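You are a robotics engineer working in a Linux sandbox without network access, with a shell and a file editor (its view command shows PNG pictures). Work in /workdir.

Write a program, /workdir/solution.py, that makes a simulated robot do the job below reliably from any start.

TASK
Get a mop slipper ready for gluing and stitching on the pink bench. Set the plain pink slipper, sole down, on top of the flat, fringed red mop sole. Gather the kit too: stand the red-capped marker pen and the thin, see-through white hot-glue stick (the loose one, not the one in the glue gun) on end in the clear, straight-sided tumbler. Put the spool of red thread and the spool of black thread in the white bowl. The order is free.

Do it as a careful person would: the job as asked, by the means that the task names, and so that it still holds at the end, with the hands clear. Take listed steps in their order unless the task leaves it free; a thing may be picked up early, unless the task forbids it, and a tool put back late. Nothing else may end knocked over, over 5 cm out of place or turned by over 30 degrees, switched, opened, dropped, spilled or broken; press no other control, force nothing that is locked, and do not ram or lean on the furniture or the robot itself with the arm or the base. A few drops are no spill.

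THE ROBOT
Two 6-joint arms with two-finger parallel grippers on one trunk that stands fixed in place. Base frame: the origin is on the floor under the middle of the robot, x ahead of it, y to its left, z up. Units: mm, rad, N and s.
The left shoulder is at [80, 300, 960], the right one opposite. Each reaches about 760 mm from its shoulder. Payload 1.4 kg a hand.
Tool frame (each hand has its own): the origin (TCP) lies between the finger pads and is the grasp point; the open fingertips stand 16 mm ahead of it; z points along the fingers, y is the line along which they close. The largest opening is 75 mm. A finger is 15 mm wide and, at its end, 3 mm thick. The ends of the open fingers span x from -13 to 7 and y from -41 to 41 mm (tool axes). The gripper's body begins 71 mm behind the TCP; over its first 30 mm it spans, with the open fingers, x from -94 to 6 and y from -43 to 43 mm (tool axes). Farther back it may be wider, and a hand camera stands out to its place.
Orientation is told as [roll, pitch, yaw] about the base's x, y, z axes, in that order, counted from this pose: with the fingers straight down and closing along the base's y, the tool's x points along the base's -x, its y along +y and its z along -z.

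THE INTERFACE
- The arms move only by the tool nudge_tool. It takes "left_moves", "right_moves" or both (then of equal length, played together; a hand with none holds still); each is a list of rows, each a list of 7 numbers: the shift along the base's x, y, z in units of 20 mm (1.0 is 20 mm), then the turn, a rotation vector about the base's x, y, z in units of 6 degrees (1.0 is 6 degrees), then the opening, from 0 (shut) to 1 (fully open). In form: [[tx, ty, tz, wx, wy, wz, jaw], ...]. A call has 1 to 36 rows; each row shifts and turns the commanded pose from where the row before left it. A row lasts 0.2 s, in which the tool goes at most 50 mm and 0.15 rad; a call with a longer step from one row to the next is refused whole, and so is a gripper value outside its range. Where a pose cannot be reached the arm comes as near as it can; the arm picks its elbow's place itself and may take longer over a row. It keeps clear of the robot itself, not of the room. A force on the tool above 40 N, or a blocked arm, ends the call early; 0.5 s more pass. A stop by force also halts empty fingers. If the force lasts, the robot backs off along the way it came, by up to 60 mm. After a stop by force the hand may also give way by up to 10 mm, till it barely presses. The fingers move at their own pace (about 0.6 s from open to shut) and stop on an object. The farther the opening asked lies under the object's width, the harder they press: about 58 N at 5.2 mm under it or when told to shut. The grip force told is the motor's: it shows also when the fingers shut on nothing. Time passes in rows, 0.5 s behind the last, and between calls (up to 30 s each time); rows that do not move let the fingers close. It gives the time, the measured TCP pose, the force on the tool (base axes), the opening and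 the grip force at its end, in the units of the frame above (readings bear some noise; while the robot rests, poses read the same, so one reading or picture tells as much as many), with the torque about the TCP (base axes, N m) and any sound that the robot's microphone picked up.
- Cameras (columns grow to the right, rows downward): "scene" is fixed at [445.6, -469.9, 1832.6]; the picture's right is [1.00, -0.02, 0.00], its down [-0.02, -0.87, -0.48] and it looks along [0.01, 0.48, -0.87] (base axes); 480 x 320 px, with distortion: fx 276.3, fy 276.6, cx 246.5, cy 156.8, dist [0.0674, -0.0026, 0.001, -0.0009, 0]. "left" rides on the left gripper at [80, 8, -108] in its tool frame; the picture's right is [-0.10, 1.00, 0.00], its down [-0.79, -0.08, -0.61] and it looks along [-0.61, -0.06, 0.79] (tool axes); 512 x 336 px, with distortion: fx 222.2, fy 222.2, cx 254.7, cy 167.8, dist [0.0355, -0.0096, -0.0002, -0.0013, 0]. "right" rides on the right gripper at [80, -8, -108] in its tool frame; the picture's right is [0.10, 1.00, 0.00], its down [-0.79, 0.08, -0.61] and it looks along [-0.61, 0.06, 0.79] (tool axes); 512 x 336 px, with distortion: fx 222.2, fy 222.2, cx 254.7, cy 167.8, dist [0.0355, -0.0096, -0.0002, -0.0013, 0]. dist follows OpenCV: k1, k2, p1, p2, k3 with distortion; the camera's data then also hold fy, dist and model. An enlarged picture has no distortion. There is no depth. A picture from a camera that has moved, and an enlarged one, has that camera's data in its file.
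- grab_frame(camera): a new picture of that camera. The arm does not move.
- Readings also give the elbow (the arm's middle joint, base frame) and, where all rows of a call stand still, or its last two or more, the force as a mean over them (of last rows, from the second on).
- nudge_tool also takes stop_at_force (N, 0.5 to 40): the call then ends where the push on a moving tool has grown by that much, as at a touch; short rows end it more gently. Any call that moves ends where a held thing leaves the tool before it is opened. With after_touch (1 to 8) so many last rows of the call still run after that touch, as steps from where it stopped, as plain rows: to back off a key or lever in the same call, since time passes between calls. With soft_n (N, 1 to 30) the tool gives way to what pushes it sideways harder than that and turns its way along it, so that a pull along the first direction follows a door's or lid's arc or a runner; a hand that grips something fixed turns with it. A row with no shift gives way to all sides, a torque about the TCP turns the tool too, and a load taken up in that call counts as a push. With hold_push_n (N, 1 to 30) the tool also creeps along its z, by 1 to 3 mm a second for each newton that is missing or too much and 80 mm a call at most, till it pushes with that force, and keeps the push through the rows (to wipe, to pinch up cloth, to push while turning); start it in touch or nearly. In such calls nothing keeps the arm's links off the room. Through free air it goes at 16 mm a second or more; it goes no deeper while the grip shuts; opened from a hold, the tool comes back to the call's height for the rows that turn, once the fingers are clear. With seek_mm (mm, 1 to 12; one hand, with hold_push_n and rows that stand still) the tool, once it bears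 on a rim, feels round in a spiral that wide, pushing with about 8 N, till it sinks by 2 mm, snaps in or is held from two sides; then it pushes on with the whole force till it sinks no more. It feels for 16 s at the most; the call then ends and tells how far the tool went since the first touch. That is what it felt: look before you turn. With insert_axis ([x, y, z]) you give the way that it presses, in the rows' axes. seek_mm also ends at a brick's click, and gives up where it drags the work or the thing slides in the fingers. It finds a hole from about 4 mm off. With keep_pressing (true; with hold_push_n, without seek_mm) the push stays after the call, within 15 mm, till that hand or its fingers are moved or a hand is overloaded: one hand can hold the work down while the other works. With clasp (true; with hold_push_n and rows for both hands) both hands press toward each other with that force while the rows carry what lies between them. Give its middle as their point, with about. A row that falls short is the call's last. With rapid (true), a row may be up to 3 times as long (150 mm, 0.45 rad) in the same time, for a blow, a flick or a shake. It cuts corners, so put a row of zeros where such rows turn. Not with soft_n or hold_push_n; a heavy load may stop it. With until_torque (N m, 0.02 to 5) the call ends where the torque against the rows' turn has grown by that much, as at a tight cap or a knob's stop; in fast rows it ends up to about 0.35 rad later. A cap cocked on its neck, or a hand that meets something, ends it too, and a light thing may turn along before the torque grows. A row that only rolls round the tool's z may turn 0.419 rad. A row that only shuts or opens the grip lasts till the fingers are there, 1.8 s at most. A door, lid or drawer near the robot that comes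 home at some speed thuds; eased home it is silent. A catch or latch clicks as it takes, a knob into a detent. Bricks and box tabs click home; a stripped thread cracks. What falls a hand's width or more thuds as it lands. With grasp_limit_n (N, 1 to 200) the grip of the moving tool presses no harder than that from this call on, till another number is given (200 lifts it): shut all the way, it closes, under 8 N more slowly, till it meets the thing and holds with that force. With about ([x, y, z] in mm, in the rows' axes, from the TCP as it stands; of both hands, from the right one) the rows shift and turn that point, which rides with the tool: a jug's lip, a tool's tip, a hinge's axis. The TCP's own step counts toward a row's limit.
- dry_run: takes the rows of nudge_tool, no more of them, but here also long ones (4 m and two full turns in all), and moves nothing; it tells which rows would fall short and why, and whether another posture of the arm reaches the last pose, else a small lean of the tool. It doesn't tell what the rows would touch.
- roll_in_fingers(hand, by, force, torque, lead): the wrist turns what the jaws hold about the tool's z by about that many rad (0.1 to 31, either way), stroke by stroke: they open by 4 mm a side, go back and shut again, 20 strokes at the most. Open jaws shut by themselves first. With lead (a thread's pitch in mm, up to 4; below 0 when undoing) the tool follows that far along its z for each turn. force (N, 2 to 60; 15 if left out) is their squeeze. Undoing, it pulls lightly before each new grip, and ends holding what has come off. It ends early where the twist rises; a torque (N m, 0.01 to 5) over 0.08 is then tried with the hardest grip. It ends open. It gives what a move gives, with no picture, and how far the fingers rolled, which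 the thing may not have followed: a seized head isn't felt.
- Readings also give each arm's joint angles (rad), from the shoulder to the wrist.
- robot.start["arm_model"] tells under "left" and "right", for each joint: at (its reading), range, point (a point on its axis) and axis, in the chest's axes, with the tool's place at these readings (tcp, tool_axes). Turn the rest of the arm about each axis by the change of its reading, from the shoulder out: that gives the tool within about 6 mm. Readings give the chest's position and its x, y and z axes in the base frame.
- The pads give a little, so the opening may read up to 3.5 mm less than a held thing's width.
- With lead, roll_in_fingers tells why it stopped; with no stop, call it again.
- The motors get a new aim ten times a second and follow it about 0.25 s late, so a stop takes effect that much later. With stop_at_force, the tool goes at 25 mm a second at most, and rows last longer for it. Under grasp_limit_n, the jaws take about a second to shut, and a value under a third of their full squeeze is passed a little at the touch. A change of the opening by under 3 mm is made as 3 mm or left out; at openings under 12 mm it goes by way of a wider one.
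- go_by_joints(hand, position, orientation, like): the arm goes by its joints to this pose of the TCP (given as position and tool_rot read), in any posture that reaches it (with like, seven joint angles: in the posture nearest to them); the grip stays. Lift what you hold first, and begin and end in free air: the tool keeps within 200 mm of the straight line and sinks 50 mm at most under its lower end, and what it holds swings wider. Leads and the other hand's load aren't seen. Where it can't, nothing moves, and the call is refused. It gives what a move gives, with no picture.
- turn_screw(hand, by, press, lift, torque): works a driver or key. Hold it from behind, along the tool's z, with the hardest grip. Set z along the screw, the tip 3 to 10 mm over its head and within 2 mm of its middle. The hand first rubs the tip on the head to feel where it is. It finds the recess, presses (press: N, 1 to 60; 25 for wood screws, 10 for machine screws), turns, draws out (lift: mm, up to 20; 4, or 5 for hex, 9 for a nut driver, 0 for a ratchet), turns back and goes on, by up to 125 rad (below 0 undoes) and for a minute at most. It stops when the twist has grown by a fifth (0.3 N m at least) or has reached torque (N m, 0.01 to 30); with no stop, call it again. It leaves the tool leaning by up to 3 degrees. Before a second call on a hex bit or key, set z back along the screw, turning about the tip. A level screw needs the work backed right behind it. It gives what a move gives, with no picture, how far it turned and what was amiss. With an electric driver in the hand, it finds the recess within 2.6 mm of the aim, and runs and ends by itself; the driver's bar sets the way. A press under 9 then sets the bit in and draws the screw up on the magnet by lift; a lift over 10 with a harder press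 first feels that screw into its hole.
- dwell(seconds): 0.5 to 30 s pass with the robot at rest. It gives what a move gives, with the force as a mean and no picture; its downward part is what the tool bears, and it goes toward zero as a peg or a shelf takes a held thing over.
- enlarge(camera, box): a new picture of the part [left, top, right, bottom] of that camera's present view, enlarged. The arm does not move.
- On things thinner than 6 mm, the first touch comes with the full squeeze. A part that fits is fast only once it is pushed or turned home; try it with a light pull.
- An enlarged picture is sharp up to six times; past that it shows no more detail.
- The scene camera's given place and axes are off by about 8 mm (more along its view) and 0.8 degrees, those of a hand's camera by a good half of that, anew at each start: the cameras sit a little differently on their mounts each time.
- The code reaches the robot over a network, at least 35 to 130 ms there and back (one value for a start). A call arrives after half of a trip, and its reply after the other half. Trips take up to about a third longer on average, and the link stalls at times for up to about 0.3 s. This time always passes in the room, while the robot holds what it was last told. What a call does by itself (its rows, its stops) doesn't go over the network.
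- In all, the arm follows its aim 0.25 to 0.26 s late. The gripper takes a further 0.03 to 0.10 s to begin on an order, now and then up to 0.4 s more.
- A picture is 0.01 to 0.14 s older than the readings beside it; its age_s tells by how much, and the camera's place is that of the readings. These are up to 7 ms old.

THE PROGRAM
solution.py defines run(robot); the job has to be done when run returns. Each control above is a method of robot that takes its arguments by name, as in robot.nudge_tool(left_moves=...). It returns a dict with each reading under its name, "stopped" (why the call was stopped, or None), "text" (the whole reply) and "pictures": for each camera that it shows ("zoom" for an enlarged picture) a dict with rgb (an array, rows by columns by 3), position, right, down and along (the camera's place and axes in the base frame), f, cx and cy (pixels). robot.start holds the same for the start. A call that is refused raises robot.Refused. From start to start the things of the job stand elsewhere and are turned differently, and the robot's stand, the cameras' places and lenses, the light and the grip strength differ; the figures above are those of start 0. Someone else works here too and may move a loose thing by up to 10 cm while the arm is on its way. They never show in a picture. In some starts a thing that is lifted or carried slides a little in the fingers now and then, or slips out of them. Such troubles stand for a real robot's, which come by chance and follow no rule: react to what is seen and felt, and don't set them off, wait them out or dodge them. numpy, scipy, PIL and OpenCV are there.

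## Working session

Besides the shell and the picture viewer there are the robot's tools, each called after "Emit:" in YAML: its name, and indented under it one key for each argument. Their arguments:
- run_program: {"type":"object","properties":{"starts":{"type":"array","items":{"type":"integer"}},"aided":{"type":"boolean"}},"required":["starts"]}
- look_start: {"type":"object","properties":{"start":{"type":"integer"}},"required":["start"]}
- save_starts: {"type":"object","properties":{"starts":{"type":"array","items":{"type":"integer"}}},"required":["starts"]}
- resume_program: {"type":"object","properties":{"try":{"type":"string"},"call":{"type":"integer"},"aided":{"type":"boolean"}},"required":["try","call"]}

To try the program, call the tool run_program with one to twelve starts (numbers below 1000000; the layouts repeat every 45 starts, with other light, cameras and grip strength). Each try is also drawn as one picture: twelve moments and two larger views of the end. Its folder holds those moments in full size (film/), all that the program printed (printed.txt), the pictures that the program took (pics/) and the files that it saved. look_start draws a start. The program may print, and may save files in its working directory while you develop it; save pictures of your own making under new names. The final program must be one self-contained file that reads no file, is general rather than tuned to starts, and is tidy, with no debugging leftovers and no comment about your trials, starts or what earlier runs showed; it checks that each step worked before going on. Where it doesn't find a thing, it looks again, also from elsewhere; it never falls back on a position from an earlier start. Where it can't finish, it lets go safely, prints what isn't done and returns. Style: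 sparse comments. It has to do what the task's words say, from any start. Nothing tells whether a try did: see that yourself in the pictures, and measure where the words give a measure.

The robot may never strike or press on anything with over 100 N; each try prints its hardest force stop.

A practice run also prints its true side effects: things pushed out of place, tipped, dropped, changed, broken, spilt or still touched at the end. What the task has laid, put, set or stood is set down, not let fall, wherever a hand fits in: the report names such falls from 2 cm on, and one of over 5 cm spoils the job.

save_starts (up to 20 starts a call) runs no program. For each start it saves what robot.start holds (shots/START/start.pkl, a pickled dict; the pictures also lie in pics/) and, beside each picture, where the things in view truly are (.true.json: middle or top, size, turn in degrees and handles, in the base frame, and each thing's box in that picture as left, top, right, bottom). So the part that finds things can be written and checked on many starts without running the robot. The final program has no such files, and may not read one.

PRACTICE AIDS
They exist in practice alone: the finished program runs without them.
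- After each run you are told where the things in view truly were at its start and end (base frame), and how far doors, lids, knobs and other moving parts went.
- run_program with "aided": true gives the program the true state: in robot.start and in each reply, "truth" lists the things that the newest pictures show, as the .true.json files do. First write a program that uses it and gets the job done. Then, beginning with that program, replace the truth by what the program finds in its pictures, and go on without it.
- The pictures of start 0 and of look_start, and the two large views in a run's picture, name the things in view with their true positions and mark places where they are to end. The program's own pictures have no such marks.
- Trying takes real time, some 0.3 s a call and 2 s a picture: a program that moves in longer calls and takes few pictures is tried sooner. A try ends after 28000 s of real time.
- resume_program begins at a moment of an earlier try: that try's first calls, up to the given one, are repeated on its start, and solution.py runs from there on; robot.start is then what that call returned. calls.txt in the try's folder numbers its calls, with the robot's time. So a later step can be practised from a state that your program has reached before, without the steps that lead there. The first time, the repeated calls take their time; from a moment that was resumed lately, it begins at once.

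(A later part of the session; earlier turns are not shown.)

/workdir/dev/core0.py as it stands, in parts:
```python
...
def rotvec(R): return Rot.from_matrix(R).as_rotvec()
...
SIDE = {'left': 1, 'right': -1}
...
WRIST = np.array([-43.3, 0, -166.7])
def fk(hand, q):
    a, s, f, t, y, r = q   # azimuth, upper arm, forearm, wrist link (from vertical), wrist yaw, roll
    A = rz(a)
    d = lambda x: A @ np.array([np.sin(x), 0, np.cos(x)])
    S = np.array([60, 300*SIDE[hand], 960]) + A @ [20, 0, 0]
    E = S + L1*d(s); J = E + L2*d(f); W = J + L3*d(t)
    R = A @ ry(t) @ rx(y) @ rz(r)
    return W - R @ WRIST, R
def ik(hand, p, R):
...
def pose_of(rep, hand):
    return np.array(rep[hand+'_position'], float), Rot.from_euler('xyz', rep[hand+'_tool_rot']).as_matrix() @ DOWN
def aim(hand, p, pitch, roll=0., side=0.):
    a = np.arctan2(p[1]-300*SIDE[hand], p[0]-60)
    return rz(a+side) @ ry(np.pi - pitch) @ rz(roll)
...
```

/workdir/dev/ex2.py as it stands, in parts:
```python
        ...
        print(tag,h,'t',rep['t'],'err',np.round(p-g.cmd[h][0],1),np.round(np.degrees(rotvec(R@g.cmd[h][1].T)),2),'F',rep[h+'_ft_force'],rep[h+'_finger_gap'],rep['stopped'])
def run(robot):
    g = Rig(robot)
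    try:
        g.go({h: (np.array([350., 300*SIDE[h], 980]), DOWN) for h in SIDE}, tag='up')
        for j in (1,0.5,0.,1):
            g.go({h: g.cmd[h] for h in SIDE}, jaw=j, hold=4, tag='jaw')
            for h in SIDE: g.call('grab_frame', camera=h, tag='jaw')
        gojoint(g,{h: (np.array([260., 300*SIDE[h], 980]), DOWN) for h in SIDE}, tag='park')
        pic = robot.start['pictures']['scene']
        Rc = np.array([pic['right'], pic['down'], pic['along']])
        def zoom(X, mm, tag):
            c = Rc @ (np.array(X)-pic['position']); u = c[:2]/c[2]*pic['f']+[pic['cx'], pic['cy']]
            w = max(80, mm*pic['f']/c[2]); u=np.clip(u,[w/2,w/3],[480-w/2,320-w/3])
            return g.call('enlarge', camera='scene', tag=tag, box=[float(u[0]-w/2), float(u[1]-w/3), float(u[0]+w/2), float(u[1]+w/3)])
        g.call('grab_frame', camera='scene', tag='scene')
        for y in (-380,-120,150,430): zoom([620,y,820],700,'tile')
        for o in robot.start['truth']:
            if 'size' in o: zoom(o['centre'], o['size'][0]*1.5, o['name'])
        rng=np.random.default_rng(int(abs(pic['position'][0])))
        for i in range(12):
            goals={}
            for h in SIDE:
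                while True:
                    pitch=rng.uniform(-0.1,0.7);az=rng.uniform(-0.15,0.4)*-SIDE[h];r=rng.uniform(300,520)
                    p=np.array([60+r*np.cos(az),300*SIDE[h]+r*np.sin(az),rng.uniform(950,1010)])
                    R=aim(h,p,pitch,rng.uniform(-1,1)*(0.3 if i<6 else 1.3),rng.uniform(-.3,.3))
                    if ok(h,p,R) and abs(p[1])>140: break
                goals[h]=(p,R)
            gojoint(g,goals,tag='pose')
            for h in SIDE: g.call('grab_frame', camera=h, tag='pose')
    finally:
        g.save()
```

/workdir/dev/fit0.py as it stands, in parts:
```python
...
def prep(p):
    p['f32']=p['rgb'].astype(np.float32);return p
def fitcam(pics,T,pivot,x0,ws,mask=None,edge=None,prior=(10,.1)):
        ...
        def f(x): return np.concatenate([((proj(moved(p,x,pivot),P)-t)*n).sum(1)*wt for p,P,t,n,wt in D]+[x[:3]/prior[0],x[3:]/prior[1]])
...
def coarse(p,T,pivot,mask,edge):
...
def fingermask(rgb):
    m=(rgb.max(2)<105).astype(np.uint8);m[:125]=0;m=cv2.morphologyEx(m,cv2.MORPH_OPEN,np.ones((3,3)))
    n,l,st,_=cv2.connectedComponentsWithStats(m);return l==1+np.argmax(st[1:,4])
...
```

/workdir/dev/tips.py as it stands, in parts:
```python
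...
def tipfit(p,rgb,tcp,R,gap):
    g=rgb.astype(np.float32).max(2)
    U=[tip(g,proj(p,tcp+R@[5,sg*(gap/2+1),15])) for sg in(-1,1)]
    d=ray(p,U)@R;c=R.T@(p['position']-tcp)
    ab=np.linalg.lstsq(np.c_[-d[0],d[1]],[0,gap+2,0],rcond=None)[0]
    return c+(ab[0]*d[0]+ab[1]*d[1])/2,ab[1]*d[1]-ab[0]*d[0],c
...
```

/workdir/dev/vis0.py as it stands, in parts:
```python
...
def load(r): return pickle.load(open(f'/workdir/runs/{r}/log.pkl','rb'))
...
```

```bash
cd /workdir; python3 - <<'E'
s=open('dev/ex2.py').read()
s=s.replace("for j in (1,0.5,0.,1):","for j in ():").replace("[260., 300*SIDE[h], 980]","[230., 300*SIDE[h], 960]")
s=s.replace("for i in range(12):","for i in range(22):")
s=s.replace("""pitch=rng.uniform(-0.1,0.7);az=rng.uniform(-0.15,0.4)*-SIDE[h];r=rng.uniform(300,520)""","""pitch=rng.uniform(0,.6) if i<6 else rng.uniform(.6,1.1) if i<14 else rng.uniform(1.,1.6);az=rng.uniform(-0.3,0.4)*-SIDE[h];r=rng.uniform(300,520) if i<6 else rng.uniform(400,620)""")
s=s.replace("rng.uniform(950,1010)","rng.uniform(985,1030)")
s=s.replace("R=aim(h,p,pitch,rng.uniform(-1,1)*(0.3 if i<6 else 1.3),rng.uniform(-.3,.3))","R=aim(h,p,pitch,rng.uniform(-1,1)*(0.3 if i<2 else 2.0),rng.uniform(-.8,.8))\n                    c=p+R@[80,0,-108];al=R@[-.61,0,.79];Tt=[np.array(o['centre'])-c for o in robot.start['truth'] if 'size' in o and (o['size'][0]<200 or h=='left')]\n                    vis=sum(abs(t@R[:,1])<1.0*(t@al) and -.7*(t@al)<t@(R@[-.79,0,-.61])<-.05*(t@al) for t in Tt)\n                    tries+=1\n                    if vis<(5 if tries<2000 else 4 if tries<4000 else 3 if tries<6000 else 0)-(h=='left')*2: continue")
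s=s.replace("            for h in SIDE:\n                while True:","            for h in SIDE:\n                tries=0\n                while True:")
s=s.replace("abs(p[1])>140","abs(p[1])>160 and abs((p+R@WRIST)[1])>170")
s=s.replace("def run(robot):","def print(*a,**k): pass\ndef run(robot):")
open('dev/ex3.py','w').write(s)
E
cat dev/core0.py dev/ex3.py > solution.py
```

```text
(no output)
```

Emit:
run_program:
  starts: [13,4,19,21,31]
  aided: true

```text
start 13: the program ran to its end; ended at 92 s after 81 calls; force stops 0; side effects: none; picture: runs/007_start13/film.png
truly, at the start (base frame, mm): thread spool middle [681.0, -102.0, 821.0], turned -164.0 degrees; white bowl middle [520.0, 0.0, 831.0], turned 161.0 degrees; thread spool middle [638.0, -165.0, 821.0], turned -73.0 degrees; glue stick middle [531.0, -269.0, 803.0], turned -117.0 degrees; tumbler middle [674.0, -308.0, 855.0], turned 3.0 degrees; marker pen middle [546.0, -399.0, 809.0], turned 28.0 degrees; right-foot plain slipper middle [600.0, 161.0, 834.0], turned 0.0 degrees; mop sole middle [586.0, 398.0, 808.0], turned -159.0 degrees; mending drawer middle [670.0, -283.0, 673.0], slid to 0.0 (shut 0.0, open 340.0); craft drawer middle [670.0, 250.0, 673.0], slid to 0.0 (shut 0.0, open 340.0)
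truly, at the end (base frame, mm): thread spool middle [681.0, -102.0, 821.0], turned -164.0 degrees; white bowl middle [520.0, 0.0, 831.0], turned 161.0 degrees; thread spool middle [638.0, -165.0, 821.0], turned -73.0 degrees; glue stick middle [531.0, -269.0, 803.0], turned -117.0 degrees; tumbler middle [674.0, -308.0, 855.0], turned 3.0 degrees; marker pen middle [546.0, -399.0, 809.0], turned 28.0 degrees; right-foot plain slipper middle [600.0, 161.0, 834.0], turned 0.0 degrees; mop sole middle [586.0, 398.0, 808.0], turned -159.0 degrees; mending drawer middle [670.0, -283.0, 673.0], slid to 0.0 (shut 0.0, open 340.0); craft drawer middle [670.0, 250.0, 673.0], slid to 0.0 (shut 0.0, open 340.0)
truly, parts that move: mending drawer slides from 0 (shut) to 340 (open) mm: 0 at the start, 0 to 0 on the way, 0 at the end; craft drawer slides from 0 (shut) to 340 (open) mm: 0 at the start, 0 to 0 on the way, 0 at the end; glue gun trigger slides from 0 (shut) to 14 (open) mm: -0 at the start, -0 to -0 on the way, -0 at the end

start 4: the program ran to its end; ended at 88 s after 81 calls; force stops 0; side effects: none; picture: runs/007_start4/film.png
truly, at the start (base frame, mm): thread spool middle [767.0, -121.0, 821.0], turned 149.0 degrees; white bowl middle [630.0, 0.0, 831.0], turned 166.0 degrees; thread spool middle [560.0, -135.0, 821.0], turned -133.0 degrees; glue stick middle [504.0, -206.0, 803.0], turned 180.0 degrees; tumbler middle [638.0, -196.0, 855.0], turned 169.0 degrees; marker pen middle [645.0, -320.0, 809.0], turned 0.0 degrees; right-foot plain slipper middle [600.0, 161.0, 834.0], turned 0.0 degrees; mop sole middle [637.0, 417.0, 808.0], turned -170.0 degrees; mending drawer middle [670.0, -283.0, 673.0], slid to 0.0 (shut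 0.0, open 340.0); craft drawer middle [670.0, 250.0, 673.0], slid to 0.0 (shut 0.0, open 340.0)
truly, at the end (base frame, mm): thread spool middle [767.0, -121.0, 821.0], turned 149.0 degrees; white bowl middle [630.0, 0.0, 831.0], turned 166.0 degrees; thread spool middle [560.0, -135.0, 821.0], turned -133.0 degrees; glue stick middle [504.0, -206.0, 803.0], turned 180.0 degrees; tumbler middle [638.0, -196.0, 855.0], turned 169.0 degrees; marker pen middle [645.0, -320.0, 809.0], turned 0.0 degrees; right-foot plain slipper middle [600.0, 161.0, 834.0], turned 0.0 degrees; mop sole middle [637.0, 417.0, 808.0], turned -170.0 degrees; mending drawer middle [670.0, -283.0, 673.0], slid to 0.0 (shut 0.0, open 340.0)
truly, parts that move: mending drawer slides from 0 (shut) to 340 (open) mm: 0 at the start, 0 to 0 on the way, 0 at the end; craft drawer slides from 0 (shut) to 340 (open) mm: 0 at the start, 0 to 0 on the way, 0 at the end; glue gun trigger slides from 0 (shut) to 14 (open) mm: -0 at the start, -0 to -0 on the way, -0 at the end; loaded glue stick slides from 0 (shut) to 80 (open) mm: 0 at the start, 0 to 0 on the way, 0 at the end

start 19: the program ran to its end; ended at 88 s after 81 calls; force stops 0; side effects: none; picture: runs/007_start19/film.png
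truly, at the start (base frame, mm): thread spool middle [726.0, -212.0, 821.0], turned 29.0 degrees; white bowl middle [530.0, -37.0, 831.0], turned 162.0 degrees; thread spool middle [656.0, -68.0, 821.0], turned -70.0 degrees; glue stick middle [544.0, -188.0, 803.0], turned 1.0 degrees; tumbler middle [697.0, -353.0, 855.0], turned 30.0 degrees; marker pen middle [516.0, -289.0, 809.0], turned 129.0 degrees; right-foot plain slipper middle [659.0, 132.0, 834.0], turned -5.0 degrees; mop sole middle [676.0, 380.0, 808.0], turned -160.0 degrees; mending drawer middle [670.0, -283.0, 673.0], slid to 0.0 (shut 0.0, open 340.0); craft drawer middle [670.0, 250.0, 673.0], slid to 0.0 (shut 0.0, open 340.0)
truly, at the end (base frame, mm): thread spool middle [726.0, -212.0, 821.0], turned 29.0 degrees; white bowl middle [530.0, -37.0, 831.0], turned 162.0 degrees; thread spool middle [656.0, -68.0, 821.0], turned -70.0 degrees; glue stick middle [544.0, -188.0, 803.0], turned 1.0 degrees; tumbler middle [697.0, -353.0, 855.0], turned 30.0 degrees; marker pen middle [516.0, -289.0, 809.0], turned 129.0 degrees; right-foot plain slipper middle [659.0, 132.0, 834.0], turned -5.0 degrees; mop sole middle [676.0, 380.0, 808.0], turned -160.0 degrees; mending drawer middle [670.0, -283.0, 673.0], slid to 0.0 (shut 0.0, open 340.0)
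truly, parts that move: mending drawer slides from 0 (shut) to 340 (open) mm: 0 at the start, 0 to 0 on the way, 0 at the end; craft drawer slides from 0 (shut) to 340 (open) mm: 0 at the start, 0 to 0 on the way, 0 at the end; glue gun trigger slides from 0 (shut) to 14 (open) mm: -0 at the start, -0 to -0 on the way, -0 at the end

start 21: the program ran to its end; ended at 87 s after 81 calls; force stops 0; side effects: none; picture: runs/007_start21/film.png
truly, at the start (base frame, mm): thread spool middle [718.0, -213.0, 821.0], turned 26.0 degrees; white bowl middle [643.0, -30.0, 831.0], turned 165.0 degrees; thread spool middle [554.0, -279.0, 821.0], turned 38.0 degrees; glue stick middle [464.0, -162.0, 803.0], turned 98.0 degrees; tumbler middle [684.0, -317.0, 855.0], turned 151.0 degrees; marker pen middle [559.0, -400.0, 809.0], turned 138.0 degrees; right-foot plain slipper middle [611.0, 150.0, 834.0], turned 1.0 degrees; mop sole middle [626.0, 356.0, 808.0], turned 7.0 degrees; mending drawer middle [670.0, -283.0, 673.0], slid to 0.0 (shut 0.0, open 340.0); craft drawer middle [670.0, 250.0, 673.0], slid to 0.0 (shut 0.0, open 340.0)
truly, at the end (base frame, mm): thread spool middle [718.0, -213.0, 821.0], turned 26.0 degrees; white bowl middle [643.0, -30.0, 831.0], turned 165.0 degrees; thread spool middle [554.0, -279.0, 821.0], turned 38.0 degrees; glue stick middle [464.0, -162.0, 803.0], turned 98.0 degrees; tumbler middle [684.0, -317.0, 855.0], turned 151.0 degrees; marker pen middle [559.0, -400.0, 809.0], turned 138.0 degrees; right-foot plain slipper middle [611.0, 150.0, 834.0], turned 1.0 degrees; mop sole middle [626.0, 356.0, 808.0], turned 7.0 degrees; mending drawer middle [670.0, -283.0, 673.0], slid to 0.0 (shut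 0.0, open 340.0); craft drawer middle [670.0, 250.0, 673.0], slid to 0.0 (shut 0.0, open 340.0)
truly, parts that move: mending drawer slides from 0 (shut) to 340 (open) mm: 0 at the start, 0 to 0 on the way, 0 at the end; craft drawer slides from 0 (shut) to 340 (open) mm: 0 at the start, 0 to 0 on the way, 0 at the end; glue gun trigger slides from 0 (shut) to 14 (open) mm: -0 at the start, -0 to -0 on the way, -0 at the end; loaded glue stick slides from 0 (shut) to 80 (open) mm: 0 at the start, 0 to 0 on the way, 0 at the end; glue gun switch slides from 0 (shut) to 12 (open) mm: 0 at the start, 0 to 0 on the way, 0 at the end

start 31: the program ran to its end; ended at 78 s after 81 calls; force stops 0; side effects: none; picture: runs/007_start31/film.png
truly, at the start (base frame, mm): thread spool middle [666.0, -199.0, 821.0], turned -142.0 degrees; white bowl middle [667.0, -3.0, 831.0], turned 101.0 degrees; thread spool middle [546.0, -74.0, 821.0], turned 156.0 degrees; glue stick middle [510.0, -218.0, 803.0], turned -163.0 degrees; tumbler middle [662.0, -355.0, 855.0], turned 159.0 degrees; marker pen middle [505.0, -436.0, 809.0], turned -105.0 degrees; right-foot plain slipper middle [608.0, 174.0, 834.0], turned -175.0 degrees; mop sole middle [576.0, 389.0, 808.0], turned 19.0 degrees; mending drawer middle [670.0, -283.0, 673.0], slid to 0.0 (shut 0.0, open 340.0); craft drawer middle [670.0, 250.0, 673.0], slid to 0.0 (shut 0.0, open 340.0)
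truly, at the end (base frame, mm): thread spool middle [666.0, -199.0, 821.0], turned -142.0 degrees; white bowl middle [667.0, -3.0, 831.0], turned 101.0 degrees; thread spool middle [546.0, -74.0, 821.0], turned 156.0 degrees; glue stick middle [510.0, -218.0, 803.0], turned -163.0 degrees; tumbler middle [662.0, -355.0, 855.0], turned 159.0 degrees; marker pen middle [505.0, -436.0, 809.0], turned -105.0 degrees; right-foot plain slipper middle [608.0, 174.0, 834.0], turned -175.0 degrees; mop sole middle [576.0, 389.0, 808.0], turned 19.0 degrees; glue gun trigger middle [935.0, -306.0, 816.0], slid to -0.0 (shut 0.0, open 14.0); glue gun middle [929.0, -299.0, 816.0], turned 128.0 degrees
truly, parts that move: mending drawer slides from 0 (shut) to 340 (open) mm: 0 at the start, 0 to 0 on the way, 0 at the end; craft drawer slides from 0 (shut) to 340 (open) mm: 0 at the start, 0 to 0 on the way, 0 at the end; glue gun trigger slides from 0 (shut) to 14 (open) mm: -0 at the start, -0 to -0 on the way, -0 at the end
```

```bash
cd /workdir; sed -i 's/sg\*(gap\/2+1)/sg*(gap\/2+1.75)/; s/gap+2,0/gap+3.5,0/' dev/tips.py; cat > dev/t3.py <<'E'
from tips import *
def toq(j): return np.array([j[0],j[1],j[1]+j[2],j[1]+j[2]+j[3],j[4],j[5]])
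def jac(q):
    p,R=fk('right',q);J=[]
    for k in range(6):
        p2,R2=fk('right',q+toq(np.eye(6)[k]*1e-5));J.append(np.r_[p2-p,rotvec(R2@R.T)]/1e-5)
    return np.array(J).T
def design(d,mode):
    tcp,R=pose_of(d['rep'],'right');q=ik('right',tcp,R)
    if q is None: q=ik('right',tcp-[1,0,0],R)
    J=jac(q);c=d['cam']['position'];a,s,f,t,y,r=q
    M=np.zeros((6,6));M[:3,:3]=R;M[3:,3:]=R
    for k in range(3): M[:3,3+k]=np.cross(R[:,k],tcp-c)
    if 'r' in mode: J[:3,3:]=0
    A=[J,M];pr=[np.radians([3]*6),np.r_[[7]*3,np.radians([.35]*3)]]
    if 'n' in mode: pr[0][1:3]=np.radians(.3)
    if 'b' in mode:
        B=np.zeros((6,3));B[:3]=np.eye(3);A.append(B);pr.append([12]*3)
    if 'g' in mode:
        t4=np.sin(t)*0.15; t3=np.sin(f)*.4+t4; t2=np.sin(s)*.74+t3
        A.append((J*[0,t2,t3,t4,0,0])[:,1:4]);pr.append(np.radians([2,2,10]))
    if 'f' in mode:
        A.append((J*d['sg']));pr.append(np.radians([.3]*6))
    return np.hstack(A),np.concatenate(pr),J
def solve(ds,mode):
    H=0;g=0;As=[]
    for d in ds:
        A,pr,J=design(d,mode);W=np.linalg.inv(d['C']+np.diag([1,1,1,.003,.003,.003])**2);H=H+A.T@W@A;g=g+A.T@W@d['x'];As.append(A)
    x=np.linalg.solve(H+np.diag(1/pr**2),g)
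    return x,np.array([d['x']-A@x for d,A in zip(ds,As)])
if __name__=='__main__':
  out=[]
  for s in (13,4,19,21,31):
    L=load(f'007_start{s}');T=L[0][2]['truth']
    edge=[o for o in T if 'drawer' in o['name']][0]['centre'][0]-220
    last=None;ds=[]
    allp=[pic(r)['rgb'] for n,k,r in L if k and k['tag']=='pose' and k.get('camera')=='right']
    mx=np.percentile(allp,85,axis=0).astype(np.uint8)
    mask=cv2.dilate(fingermask(mx).astype(np.uint8),np.ones((7,7)))>0
    for n,k,r in L:
        if 'right_position' in r: prev=last;last=r
        if k and k['tag']=='pose' and k.get('camera')=='right':
            p=prep(pic(r));tcp,R=pose_of(last,'right');best=None
            d=dict(s=s,rep=last,prev=prev,cam={k:v for k,v in p.items() if k not in('rgb','f32')})
            st=[np.r_[0,0,0,g] for g in coarse(p,T,tcp,mask,edge)]
            if len(ds)>2: st+=[design(d,m)[0]@solve(ds,m)[0] for m in('b','','r')]
            for g in st:
                try: f=fitcam([p],T,tcp,g,(8,5,3,2),mask,edge,prior=(20,.1))
                except Exception as e: continue
                if best is None or f[1]*f[2]>best[1]*best[2]: best=f
            x,good,nn,sd,C=best
            d.update(x=x,C=C,good=good,n=nn,tip=tipfit(p,mx,tcp,R,last['right_finger_gap'])[0])
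            if good>.62 and sd[:3].max()<3.5: ds.append(d)
    out+=ds;print(s,len(ds))
  pickle.dump(out,open('dev/hand2.pkl','wb'))
E
time python3 dev/t3.py; cat > dev/t4.py <<'E'
from t3 import *
D=pickle.load(open('dev/hand2.pkl','rb'))
for d in D:
    j=np.array(d['rep']['right_joint angles'])-d['prev']['right_joint angles'];d['sg']=np.sign(j[[0,1,3,4,5,6]])
for mode in ('','g','b','nb','r','nbg','nbf'):
  tot=[];print('mode',mode)
  for s in (13,4,19,21,31):
    ds=[d for d in D if d['s']==s]
    x,res=solve(ds,mode);tot.append(res)
    print(s,'joint',np.degrees(x[:6]).round(1),'cam',x[6:9].round(1),'tip',(np.array([5.3,0,14.5])-ds[0]['tip']).round(1),np.degrees(x[9:12]).round(1),x[12:15].round(1) if 'b' in mode else '',np.degrees(x[-3:]).round(1) if 'g' in mode else np.degrees(x[-6:]).round(2) if 'f' in mode else '','res',res[:,:3].std(0).round(1))
  tot=np.vstack(tot);print(tot[:,:3].std(0),np.degrees(tot[:,3:].std(0)))
E
python3 dev/t4.py
```

```text
13 22
4 22
19 22
21 22
31 21
mode 
13 joint [ 0.2  2.6 -3.3  5.2  1.4  1.6] cam [-6.2 -4.6  7.9] tip [-2.4 -7.1  3.2] [0.2 0.1 0. ]   res [2.4 2.6 4.1]
4 joint [-0.2  1.7 -2.   3.3 -0.5 -3.4] cam [-1.1  1.4 -2.2] tip [ 1.1 -0.2 -3.9] [ 0.3  0.1 -0.1]   res [1.6 2.4 2.8]
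19 joint [ 0.5 -0.6  0.4 -0.7  0.8 -0.1] cam [-1.1  1.1 -3.8] tip [-2.   1.2 -1.4] [ 0.1 -0.2 -0. ]   res [1.3 1.3 1. ]
21 joint [-1.5  1.  -1.2  2.3 -3.4 -0.5] cam [ 0.2 -4.4  2.1] tip [ 2.8 -2.3 -0.4] [-0.7 -0.3  0. ]   res [0.9 1.8 1.3]
31 joint [-0.3  0.4 -0.6  1.4  0.5  3.4] cam [-2.7 -0.3  2.1] tip [-1.5 -1.3  0.9] [ 0.2 -0.4  0.1]   res [1.4 1.7 1.5]
[1.68 2.04 2.45] [0.21 0.36 0.2 ]
mode g
13 joint [ 0.1  3.1 -5.1  4.7  1.2  1.5] cam [-5.7 -5.   9.3] tip [-2.4 -7.1  3.2] [0.3 0.2 0. ]  [-1.2  3.7  6.3] res [2.4 2.4 3.1]
4 joint [-0.3  2.3 -4.1  3.3 -0.6 -3.5] cam [-0.7  1.5 -1.2] tip [ 1.1 -0.2 -3.9] [ 0.4  0.3 -0.1]  [-1.   3.9  3.5] res [1.6 2.3 1.5]
19 joint [ 0.4 -1.2  0.9 -0.9  0.7 -0.2] cam [-0.8  1.4 -2.6] tip [-2.   1.2 -1.4] [ 0.1 -0.1 -0. ]  [ 0.7 -1.2  4.5] res [1.2 1.3 0.8]
21 joint [-1.5  1.  -2.3  2.  -3.4 -0.5] cam [ 0.7 -4.5  3. ] tip [ 2.8 -2.3 -0.4] [-0.6 -0.3  0. ]  [-0.2  1.8  6. ] res [0.9 1.7 0.9]
31 joint [-0.3  0.4 -1.6  1.3  0.4  3.4] cam [-2.6 -0.4  2.6] tip [-1.5 -1.3  0.9] [ 0.3 -0.3  0. ]  [-0.1  2.1  2.9] res [1.4 1.6 1.3]
[1.63 1.96 1.74] [0.2  0.44 0.19]
mode b
13 joint [ 0.8 -0.  -0.1  4.3  1.6  2.1] cam [-3.8 -5.3  0.6] tip [-2.4 -7.1  3.2] [0.3 0.3 0.1] [17.  -4.6 -3.5]  res [1.8 1.2 2.1]
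4 joint [-0.2 -0.5  0.7  2.9 -0.5 -3.4] cam [ 0.6  1.3 -6. ] tip [ 1.1 -0.2 -3.9] [ 0.4  0.2 -0.1] [13.9  0.2 -0.7]  res [1.1 1.  0.9]
19 joint [ 0.4 -0.1  0.6 -1.2  0.8 -0.2] cam [-0.2  1.6 -1.7] tip [-2.   1.2 -1.4] [ 0.1 -0.3 -0. ] [-2.2  0.7  4.9]  res [1.3 1.3 0.7]
21 joint [-1.2 -0.   0.3  1.8 -3.3 -0.3] cam [ 1.6 -4.  -0.3] tip [ 2.8 -2.3 -0.4] [-0.6 -0.3  0. ] [ 7.2 -1.9  1.3]  res [0.6 1.3 0.9]
31 joint [-0.4 -0.5  1.5  0.4  0.4  3.4] cam [-1.2 -0.9  0.6] tip [-1.5 -1.3  0.9] [ 0.3 -0.4  0. ] [6.9 0.8 4.4]  res [1.1 1.4 1. ]
[1.26 1.26 1.25] [0.17 0.34 0.19]
mode nb
13 joint [ 0.8 -0.  -0.1  4.3  1.6  2.1] cam [-3.7 -5.2  0.6] tip [-2.4 -7.1  3.2] [0.3 0.3 0.1] [17.  -4.6 -3.2]  res [1.8 1.2 2.1]
4 joint [-0.2 -0.3  0.3  3.1 -0.5 -3.4] cam [ 0.4  1.3 -6.3] tip [ 1.1 -0.2 -3.9] [ 0.4  0.2 -0.1] [13.2  0.4 -1.9]  res [1.1 1.1 0.8]
19 joint [ 0.4 -0.1  0.1 -0.9  0.8 -0.2] cam [-0.5  1.4 -2.1] tip [-2.   1.2 -1.4] [ 0.1 -0.3 -0. ] [-2.7  1.   2.9]  res [1.3 1.3 0.7]
21 joint [-1.2  0.   0.1  1.9 -3.3 -0.3] cam [ 1.5 -4.  -0.4] tip [ 2.8 -2.3 -0.4] [-0.6 -0.3  0. ] [ 7.  -1.9  0.7]  res [0.6 1.3 0.9]
31 joint [-0.3 -0.2  0.7  0.9  0.5  3.4] cam [-1.6 -0.6  0.6] tip [-1.5 -1.3  0.9] [ 0.3 -0.4  0. ] [5.4 0.4 2.6]  res [1.2 1.4 1. ]
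[1.26 1.28 1.25] [0.17 0.34 0.19]
mode r
13 joint [-0.5  0.4  0.6  3.6  0.9  1.1] cam [-2.  -2.1 10.5] tip [-2.4 -7.1  3.2] [ 0.3 -0.1  0. ]   res [3.6 3.4 6.7]
4 joint [-0.2 -0.1  0.7  2.4 -0.5 -3.4] cam [ 1.  -0.1  0.6] tip [ 1.1 -0.2 -3.9] [ 0.3  0.2 -0. ]   res [1.7 2.3 4. ]
19 joint [ 0.3 -0.2 -0.1 -0.5  0.8 -0.2] cam [-1.  -0.1 -4.5] tip [-2.   1.2 -1.4] [ 0.  -0.3 -0. ]   res [1.4 1.4 1.1]
21 joint [-0.5 -0.7  0.7  1.8 -3.2  0.3] cam [ 0.2 -1.9  4.4] tip [ 2.8 -2.3 -0.4] [-0.4 -0.1  0. ]   res [2.2 1.8 2.6]
31 joint [-0.5 -0.4  0.6  1.2  0.5  3.3] cam [-1.2  2.6  3.9] tip [-1.5 -1.3  0.9] [ 0.2 -0.5  0. ]   res [1.2 1.8 2. ]
[2.31 2.36 3.85] [0.23 0.37 0.21]
mode nbg
13 joint [ 0.8 -0.5 -0.1  4.4  1.6  2.1] cam [-3.7 -5.2 -0.7] tip [-2.4 -7.1  3.2] [0.3 0.2 0.1] [18.7 -4.6 -4. ] [ 0.5  0.5 -1.6] res [1.8 1.2 2. ]
4 joint [-0.2 -0.4  0.   3.  -0.5 -3.4] cam [ 0.5  1.3 -5.6] tip [ 1.1 -0.2 -3.9] [ 0.4  0.2 -0.1] [13.1  0.2 -1. ] [0.1 0.8 1.2] res [1.1 1.1 0.8]
19 joint [ 0.4 -0.2  0.1 -1.2  0.7 -0.2] cam [-0.4  1.7 -0.8] tip [-2.   1.2 -1.4] [ 0.1 -0.2 -0. ] [-3.6  0.4  3.9] [0.2 0.1 3.4] res [1.2 1.3 0.7]
21 joint [-1.2 -0.2 -0.   1.7 -3.4 -0.3] cam [ 1.6 -3.9  0.2] tip [ 2.8 -2.3 -0.4] [-0.6 -0.3  0. ] [ 6.9 -1.9  0.8] [0.3 0.2 3.7] res [0.6 1.3 0.9]
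31 joint [-0.4 -0.3  0.2  0.6  0.4  3.3] cam [-1.5 -0.6  1.2] tip [-1.5 -1.3  0.9] [ 0.3 -0.3  0. ] [5.6 0.6 4.3] [ 0.1  2.  -0.2] res [1.1 1.4 1. ]
[1.24 1.26 1.19] [0.17 0.32 0.19]
mode nbf
13 joint [ 0.7  0.1 -0.2  4.3  1.5  2.1] cam [-3.6 -5.5 -0.7] tip [-2.4 -7.1  3.2] [0.3 0.3 0.1] [17.2 -3.8 -3.9] [-0.15 -0.05 -0.04  0.02 -0.05 -0.  ] res [1.8 0.7 2.1]
4 joint [-0.1 -0.   0.2  2.9 -0.5 -3.3] cam [ 0.6  1.1 -6.2] tip [ 1.1 -0.2 -3.9] [ 0.4  0.2 -0.1] [11.8  0.1 -1. ] [-0.13 -0.06 -0.05 -0.06 -0.04 -0.08] res [1.  0.7 0.9]
19 joint [ 0.3 -0.   0.1 -0.7  0.8 -0.3] cam [-0.6  1.4 -2.3] tip [-2.   1.2 -1.4] [ 0.1 -0.3 -0. ] [-2.6  1.6  2.7] [-0.16 -0.01 -0.01 -0.01 -0.09 -0.  ] res [1.2 0.6 0.8]
21 joint [-1.2  0.2  0.1  1.7 -3.4 -0.2] cam [ 1.8 -3.8 -0.7] tip [ 2.8 -2.3 -0.4] [-0.6 -0.3  0. ] [ 6.4 -1.9  1.3] [-0.12 -0.06 -0.01  0.02 -0.06 -0.09] res [0.6 0.9 0.8]
31 joint [-0.3  0.   0.5  0.9  0.5  3.4] cam [-1.7 -1.1 -0.7] tip [-1.5 -1.3  0.9] [ 0.3 -0.4  0.1] [5.  1.  1.7] [-0.13 -0.03 -0.03 -0.    0.01  0.  ] res [1.1 1.2 1. ]
[1.2  0.86 1.22] [0.17 0.33 0.17]
real	0m52.363s
user	0m50.071s
sys	0m5.877s
```

```bash
cd /workdir && ls && ls dev && cat dev/core0.py && cat dev/ex2.py
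```

```text
dev
pics
runs
shots
solution.py
start0
a.png
chk.py
core0.py
ex1.py
ex2.py
ex3.py
fit0.py
hand.pkl
hand2.pkl
lay.png
lay2.png
layouts.py
m0.png
m18.png
m27.png
m36.png
m9.png
mont.py
scenecal.pkl
t1.py
t2.py
t3.py
t4.py
tile.py
tips.py
vis0.py
import pickle, time
import numpy as np, cv2
from scipy.spatial.transform import Rotation as Rot
DOWN = np.diag([-1., 1., -1.])
def rot(v): return Rot.from_rotvec(v).as_matrix()
def rotvec(R): return Rot.from_matrix(R).as_rotvec()
def rx(a): return rot([a,0,0])
def ry(a): return rot([0,a,0])
def rz(a): return rot([0,0,a])
SIDE = {'left': 1, 'right': -1}
L1, L2, L3 = 264.0, 252.3, 73.8
WRIST = np.array([-43.3, 0, -166.7])
def fk(hand, q):
    a, s, f, t, y, r = q   # azimuth, upper arm, forearm, wrist link (from vertical), wrist yaw, roll
    A = rz(a)
    d = lambda x: A @ np.array([np.sin(x), 0, np.cos(x)])
    S = np.array([60, 300*SIDE[hand], 960]) + A @ [20, 0, 0]
    E = S + L1*d(s); J = E + L2*d(f); W = J + L3*d(t)
    R = A @ ry(t) @ rx(y) @ rz(r)
    return W - R @ WRIST, R
def ik(hand, p, R):
    W = p + R @ WRIST - np.array([60, 300*SIDE[hand], 960])
    a = np.arctan2(W[1], W[0])
    M = rz(-a) @ R
    y = -np.arcsin(M[1, 2]); t = np.arctan2(M[0, 2], M[2, 2]) % (2*np.pi); r = np.arctan2(M[1, 0], M[1, 1])
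    u = np.hypot(W[0], W[1]) - 20 - L3*np.sin(t); v = W[2] - L3*np.cos(t)
    D = np.hypot(u, v)
    if D > L1 + L2: return None
    b = np.arctan2(u, v)
    s = b - np.arccos((L1**2 + D*D - L2**2)/(2*L1*D)); f = b + np.arccos((L2**2 + D*D - L1**2)/(2*L2*D))
    return np.array([a, s, f, t, y, r])
def pose_of(rep, hand):
    return np.array(rep[hand+'_position'], float), Rot.from_euler('xyz', rep[hand+'_tool_rot']).as_matrix() @ DOWN
def aim(hand, p, pitch, roll=0., side=0.):
    a = np.arctan2(p[1]-300*SIDE[hand], p[0]-60)
    return rz(a+side) @ ry(np.pi - pitch) @ rz(roll)
class Rig:
    def __init__(s, robot):
        s.r = robot; s.last = robot.start; s.log = [('start', None, robot.start)]
        s.cmd = {h: pose_of(robot.start, h) for h in SIDE}; s.jaw = {h: 1. for h in SIDE}
    def call(s, name, tag=None, **k):
        t=time.time()
        rep = getattr(s.r, name)(**k); s.log.append((name, dict(k, tag=tag, cmd=dict(s.cmd), dt=time.time()-t), rep))
        if 'left_position' in rep: s.last = rep
        return rep
    def go(s, goals, jaw=None, step=40., hold=1, tag=None, **k):
        n = 1
        for h, (p, R) in goals.items():
            n = max(n, int(np.ceil(np.linalg.norm(p-s.cmd[h][0])/step)), int(np.ceil(np.linalg.norm(rotvec(R@s.cmd[h][1].T))/0.13)))
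        mv = {}
        for h, (p, R) in goals.items():
            if jaw is not None: s.jaw[h] = jaw
            row = list((p-s.cmd[h][0])/n/20) + list(rotvec(R@s.cmd[h][1].T)/n/np.radians(6)) + [s.jaw[h]]
            mv[h+'_moves'] = [[float(x) for x in row]]*n + [[0]*6+[s.jaw[h]]]*hold
            s.cmd[h] = (np.array(p, float), R)
        rep = s.call('nudge_tool', tag=tag, **mv, **k)
        for h in goals:
            p, R = pose_of(rep, h)
            print(tag, h, 't', rep['t'], 'err', np.round(p-s.cmd[h][0], 1), np.round(np.degrees(rotvec(R@s.cmd[h][1].T)), 2), 'F', rep[h+'_ft_force'], rep[h+'_finger_gap'], rep['stopped'], list(rep['pictures']) if rep.get('pictures') else None)
        return rep
    def save(s):
        pickle.dump(s.log, open('log.pkl', 'wb'))
def ok(h,p,R):
    q=ik(h,p,R)
    return q is not None and abs(q[3]-q[2]-0.24)<1.5 and abs(q[4])<1.5 and abs(q[5])<2.05 and q[2]-q[1]>0.25
def gojoint(g, goals, jaw=None, tag=None):
    N=1
    Q={h:(ik(h,*g.cmd[h]),ik(h,*goals[h])) for h in goals}
    for h,(a,b) in Q.items():
        N=max(N,int(np.ceil(np.abs(b-a)@[1,0,0,1,1,1]/0.14)),int(np.ceil(np.abs(b-a)@[600,270,260,250,170,45]/45)))
    N=min(N,34)
    mv={}
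    for h,(a,b) in Q.items():
        if jaw is not None: g.jaw[h]=jaw
        rows=[];p0,R0=g.cmd[h]
        for i in range(1,N+1):
            p,R=fk(h,a+(b-a)*i/N)
            rows.append([float(x) for x in list((p-p0)/20)+list(rotvec(R@R0.T)/np.radians(6))+[g.jaw[h]]]);p0,R0=p,R
        mv[h+'_moves']=rows+[[0]*6+[g.jaw[h]]];g.cmd[h]=goals[h]
    rep=g.call('nudge_tool',tag=tag,**mv)
    for h in goals:
        p,R=pose_of(rep,h)
        print(tag,h,'t',rep['t'],'err',np.round(p-g.cmd[h][0],1),np.round(np.degrees(rotvec(R@g.cmd[h][1].T)),2),'F',rep[h+'_ft_force'],rep[h+'_finger_gap'],rep['stopped'])
def run(robot):
    g = Rig(robot)
    try:
        g.go({h: (np.array([350., 300*SIDE[h], 980]), DOWN) for h in SIDE}, tag='up')
        for j in (1,0.5,0.,1):
            g.go({h: g.cmd[h] for h in SIDE}, jaw=j, hold=4, tag='jaw')
            for h in SIDE: g.call('grab_frame', camera=h, tag='jaw')
        gojoint(g,{h: (np.array([260., 300*SIDE[h], 980]), DOWN) for h in SIDE}, tag='park')
        pic = robot.start['pictures']['scene']
        Rc = np.array([pic['right'], pic['down'], pic['along']])
        def zoom(X, mm, tag):
            c = Rc @ (np.array(X)-pic['position']); u = c[:2]/c[2]*pic['f']+[pic['cx'], pic['cy']]
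            w = max(80, mm*pic['f']/c[2]); u=np.clip(u,[w/2,w/3],[480-w/2,320-w/3])
            return g.call('enlarge', camera='scene', tag=tag, box=[float(u[0]-w/2), float(u[1]-w/3), float(u[0]+w/2), float(u[1]+w/3)])
        g.call('grab_frame', camera='scene', tag='scene')
        for y in (-380,-120,150,430): zoom([620,y,820],700,'tile')
        for o in robot.start['truth']:
            if 'size' in o: zoom(o['centre'], o['size'][0]*1.5, o['name'])
        rng=np.random.default_rng(int(abs(pic['position'][0])))
        for i in range(12):
            goals={}
            for h in SIDE:
                while True:
                    pitch=rng.uniform(-0.1,0.7);az=rng.uniform(-0.15,0.4)*-SIDE[h];r=rng.uniform(300,520)
                    p=np.array([60+r*np.cos(az),300*SIDE[h]+r*np.sin(az),rng.uniform(950,1010)])
                    R=aim(h,p,pitch,rng.uniform(-1,1)*(0.3 if i<6 else 1.3),rng.uniform(-.3,.3))
                    if ok(h,p,R) and abs(p[1])>140: break
                goals[h]=(p,R)
            gojoint(g,goals,tag='pose')
            for h in SIDE: g.call('grab_frame', camera=h, tag='pose')
    finally:
        g.save()
```

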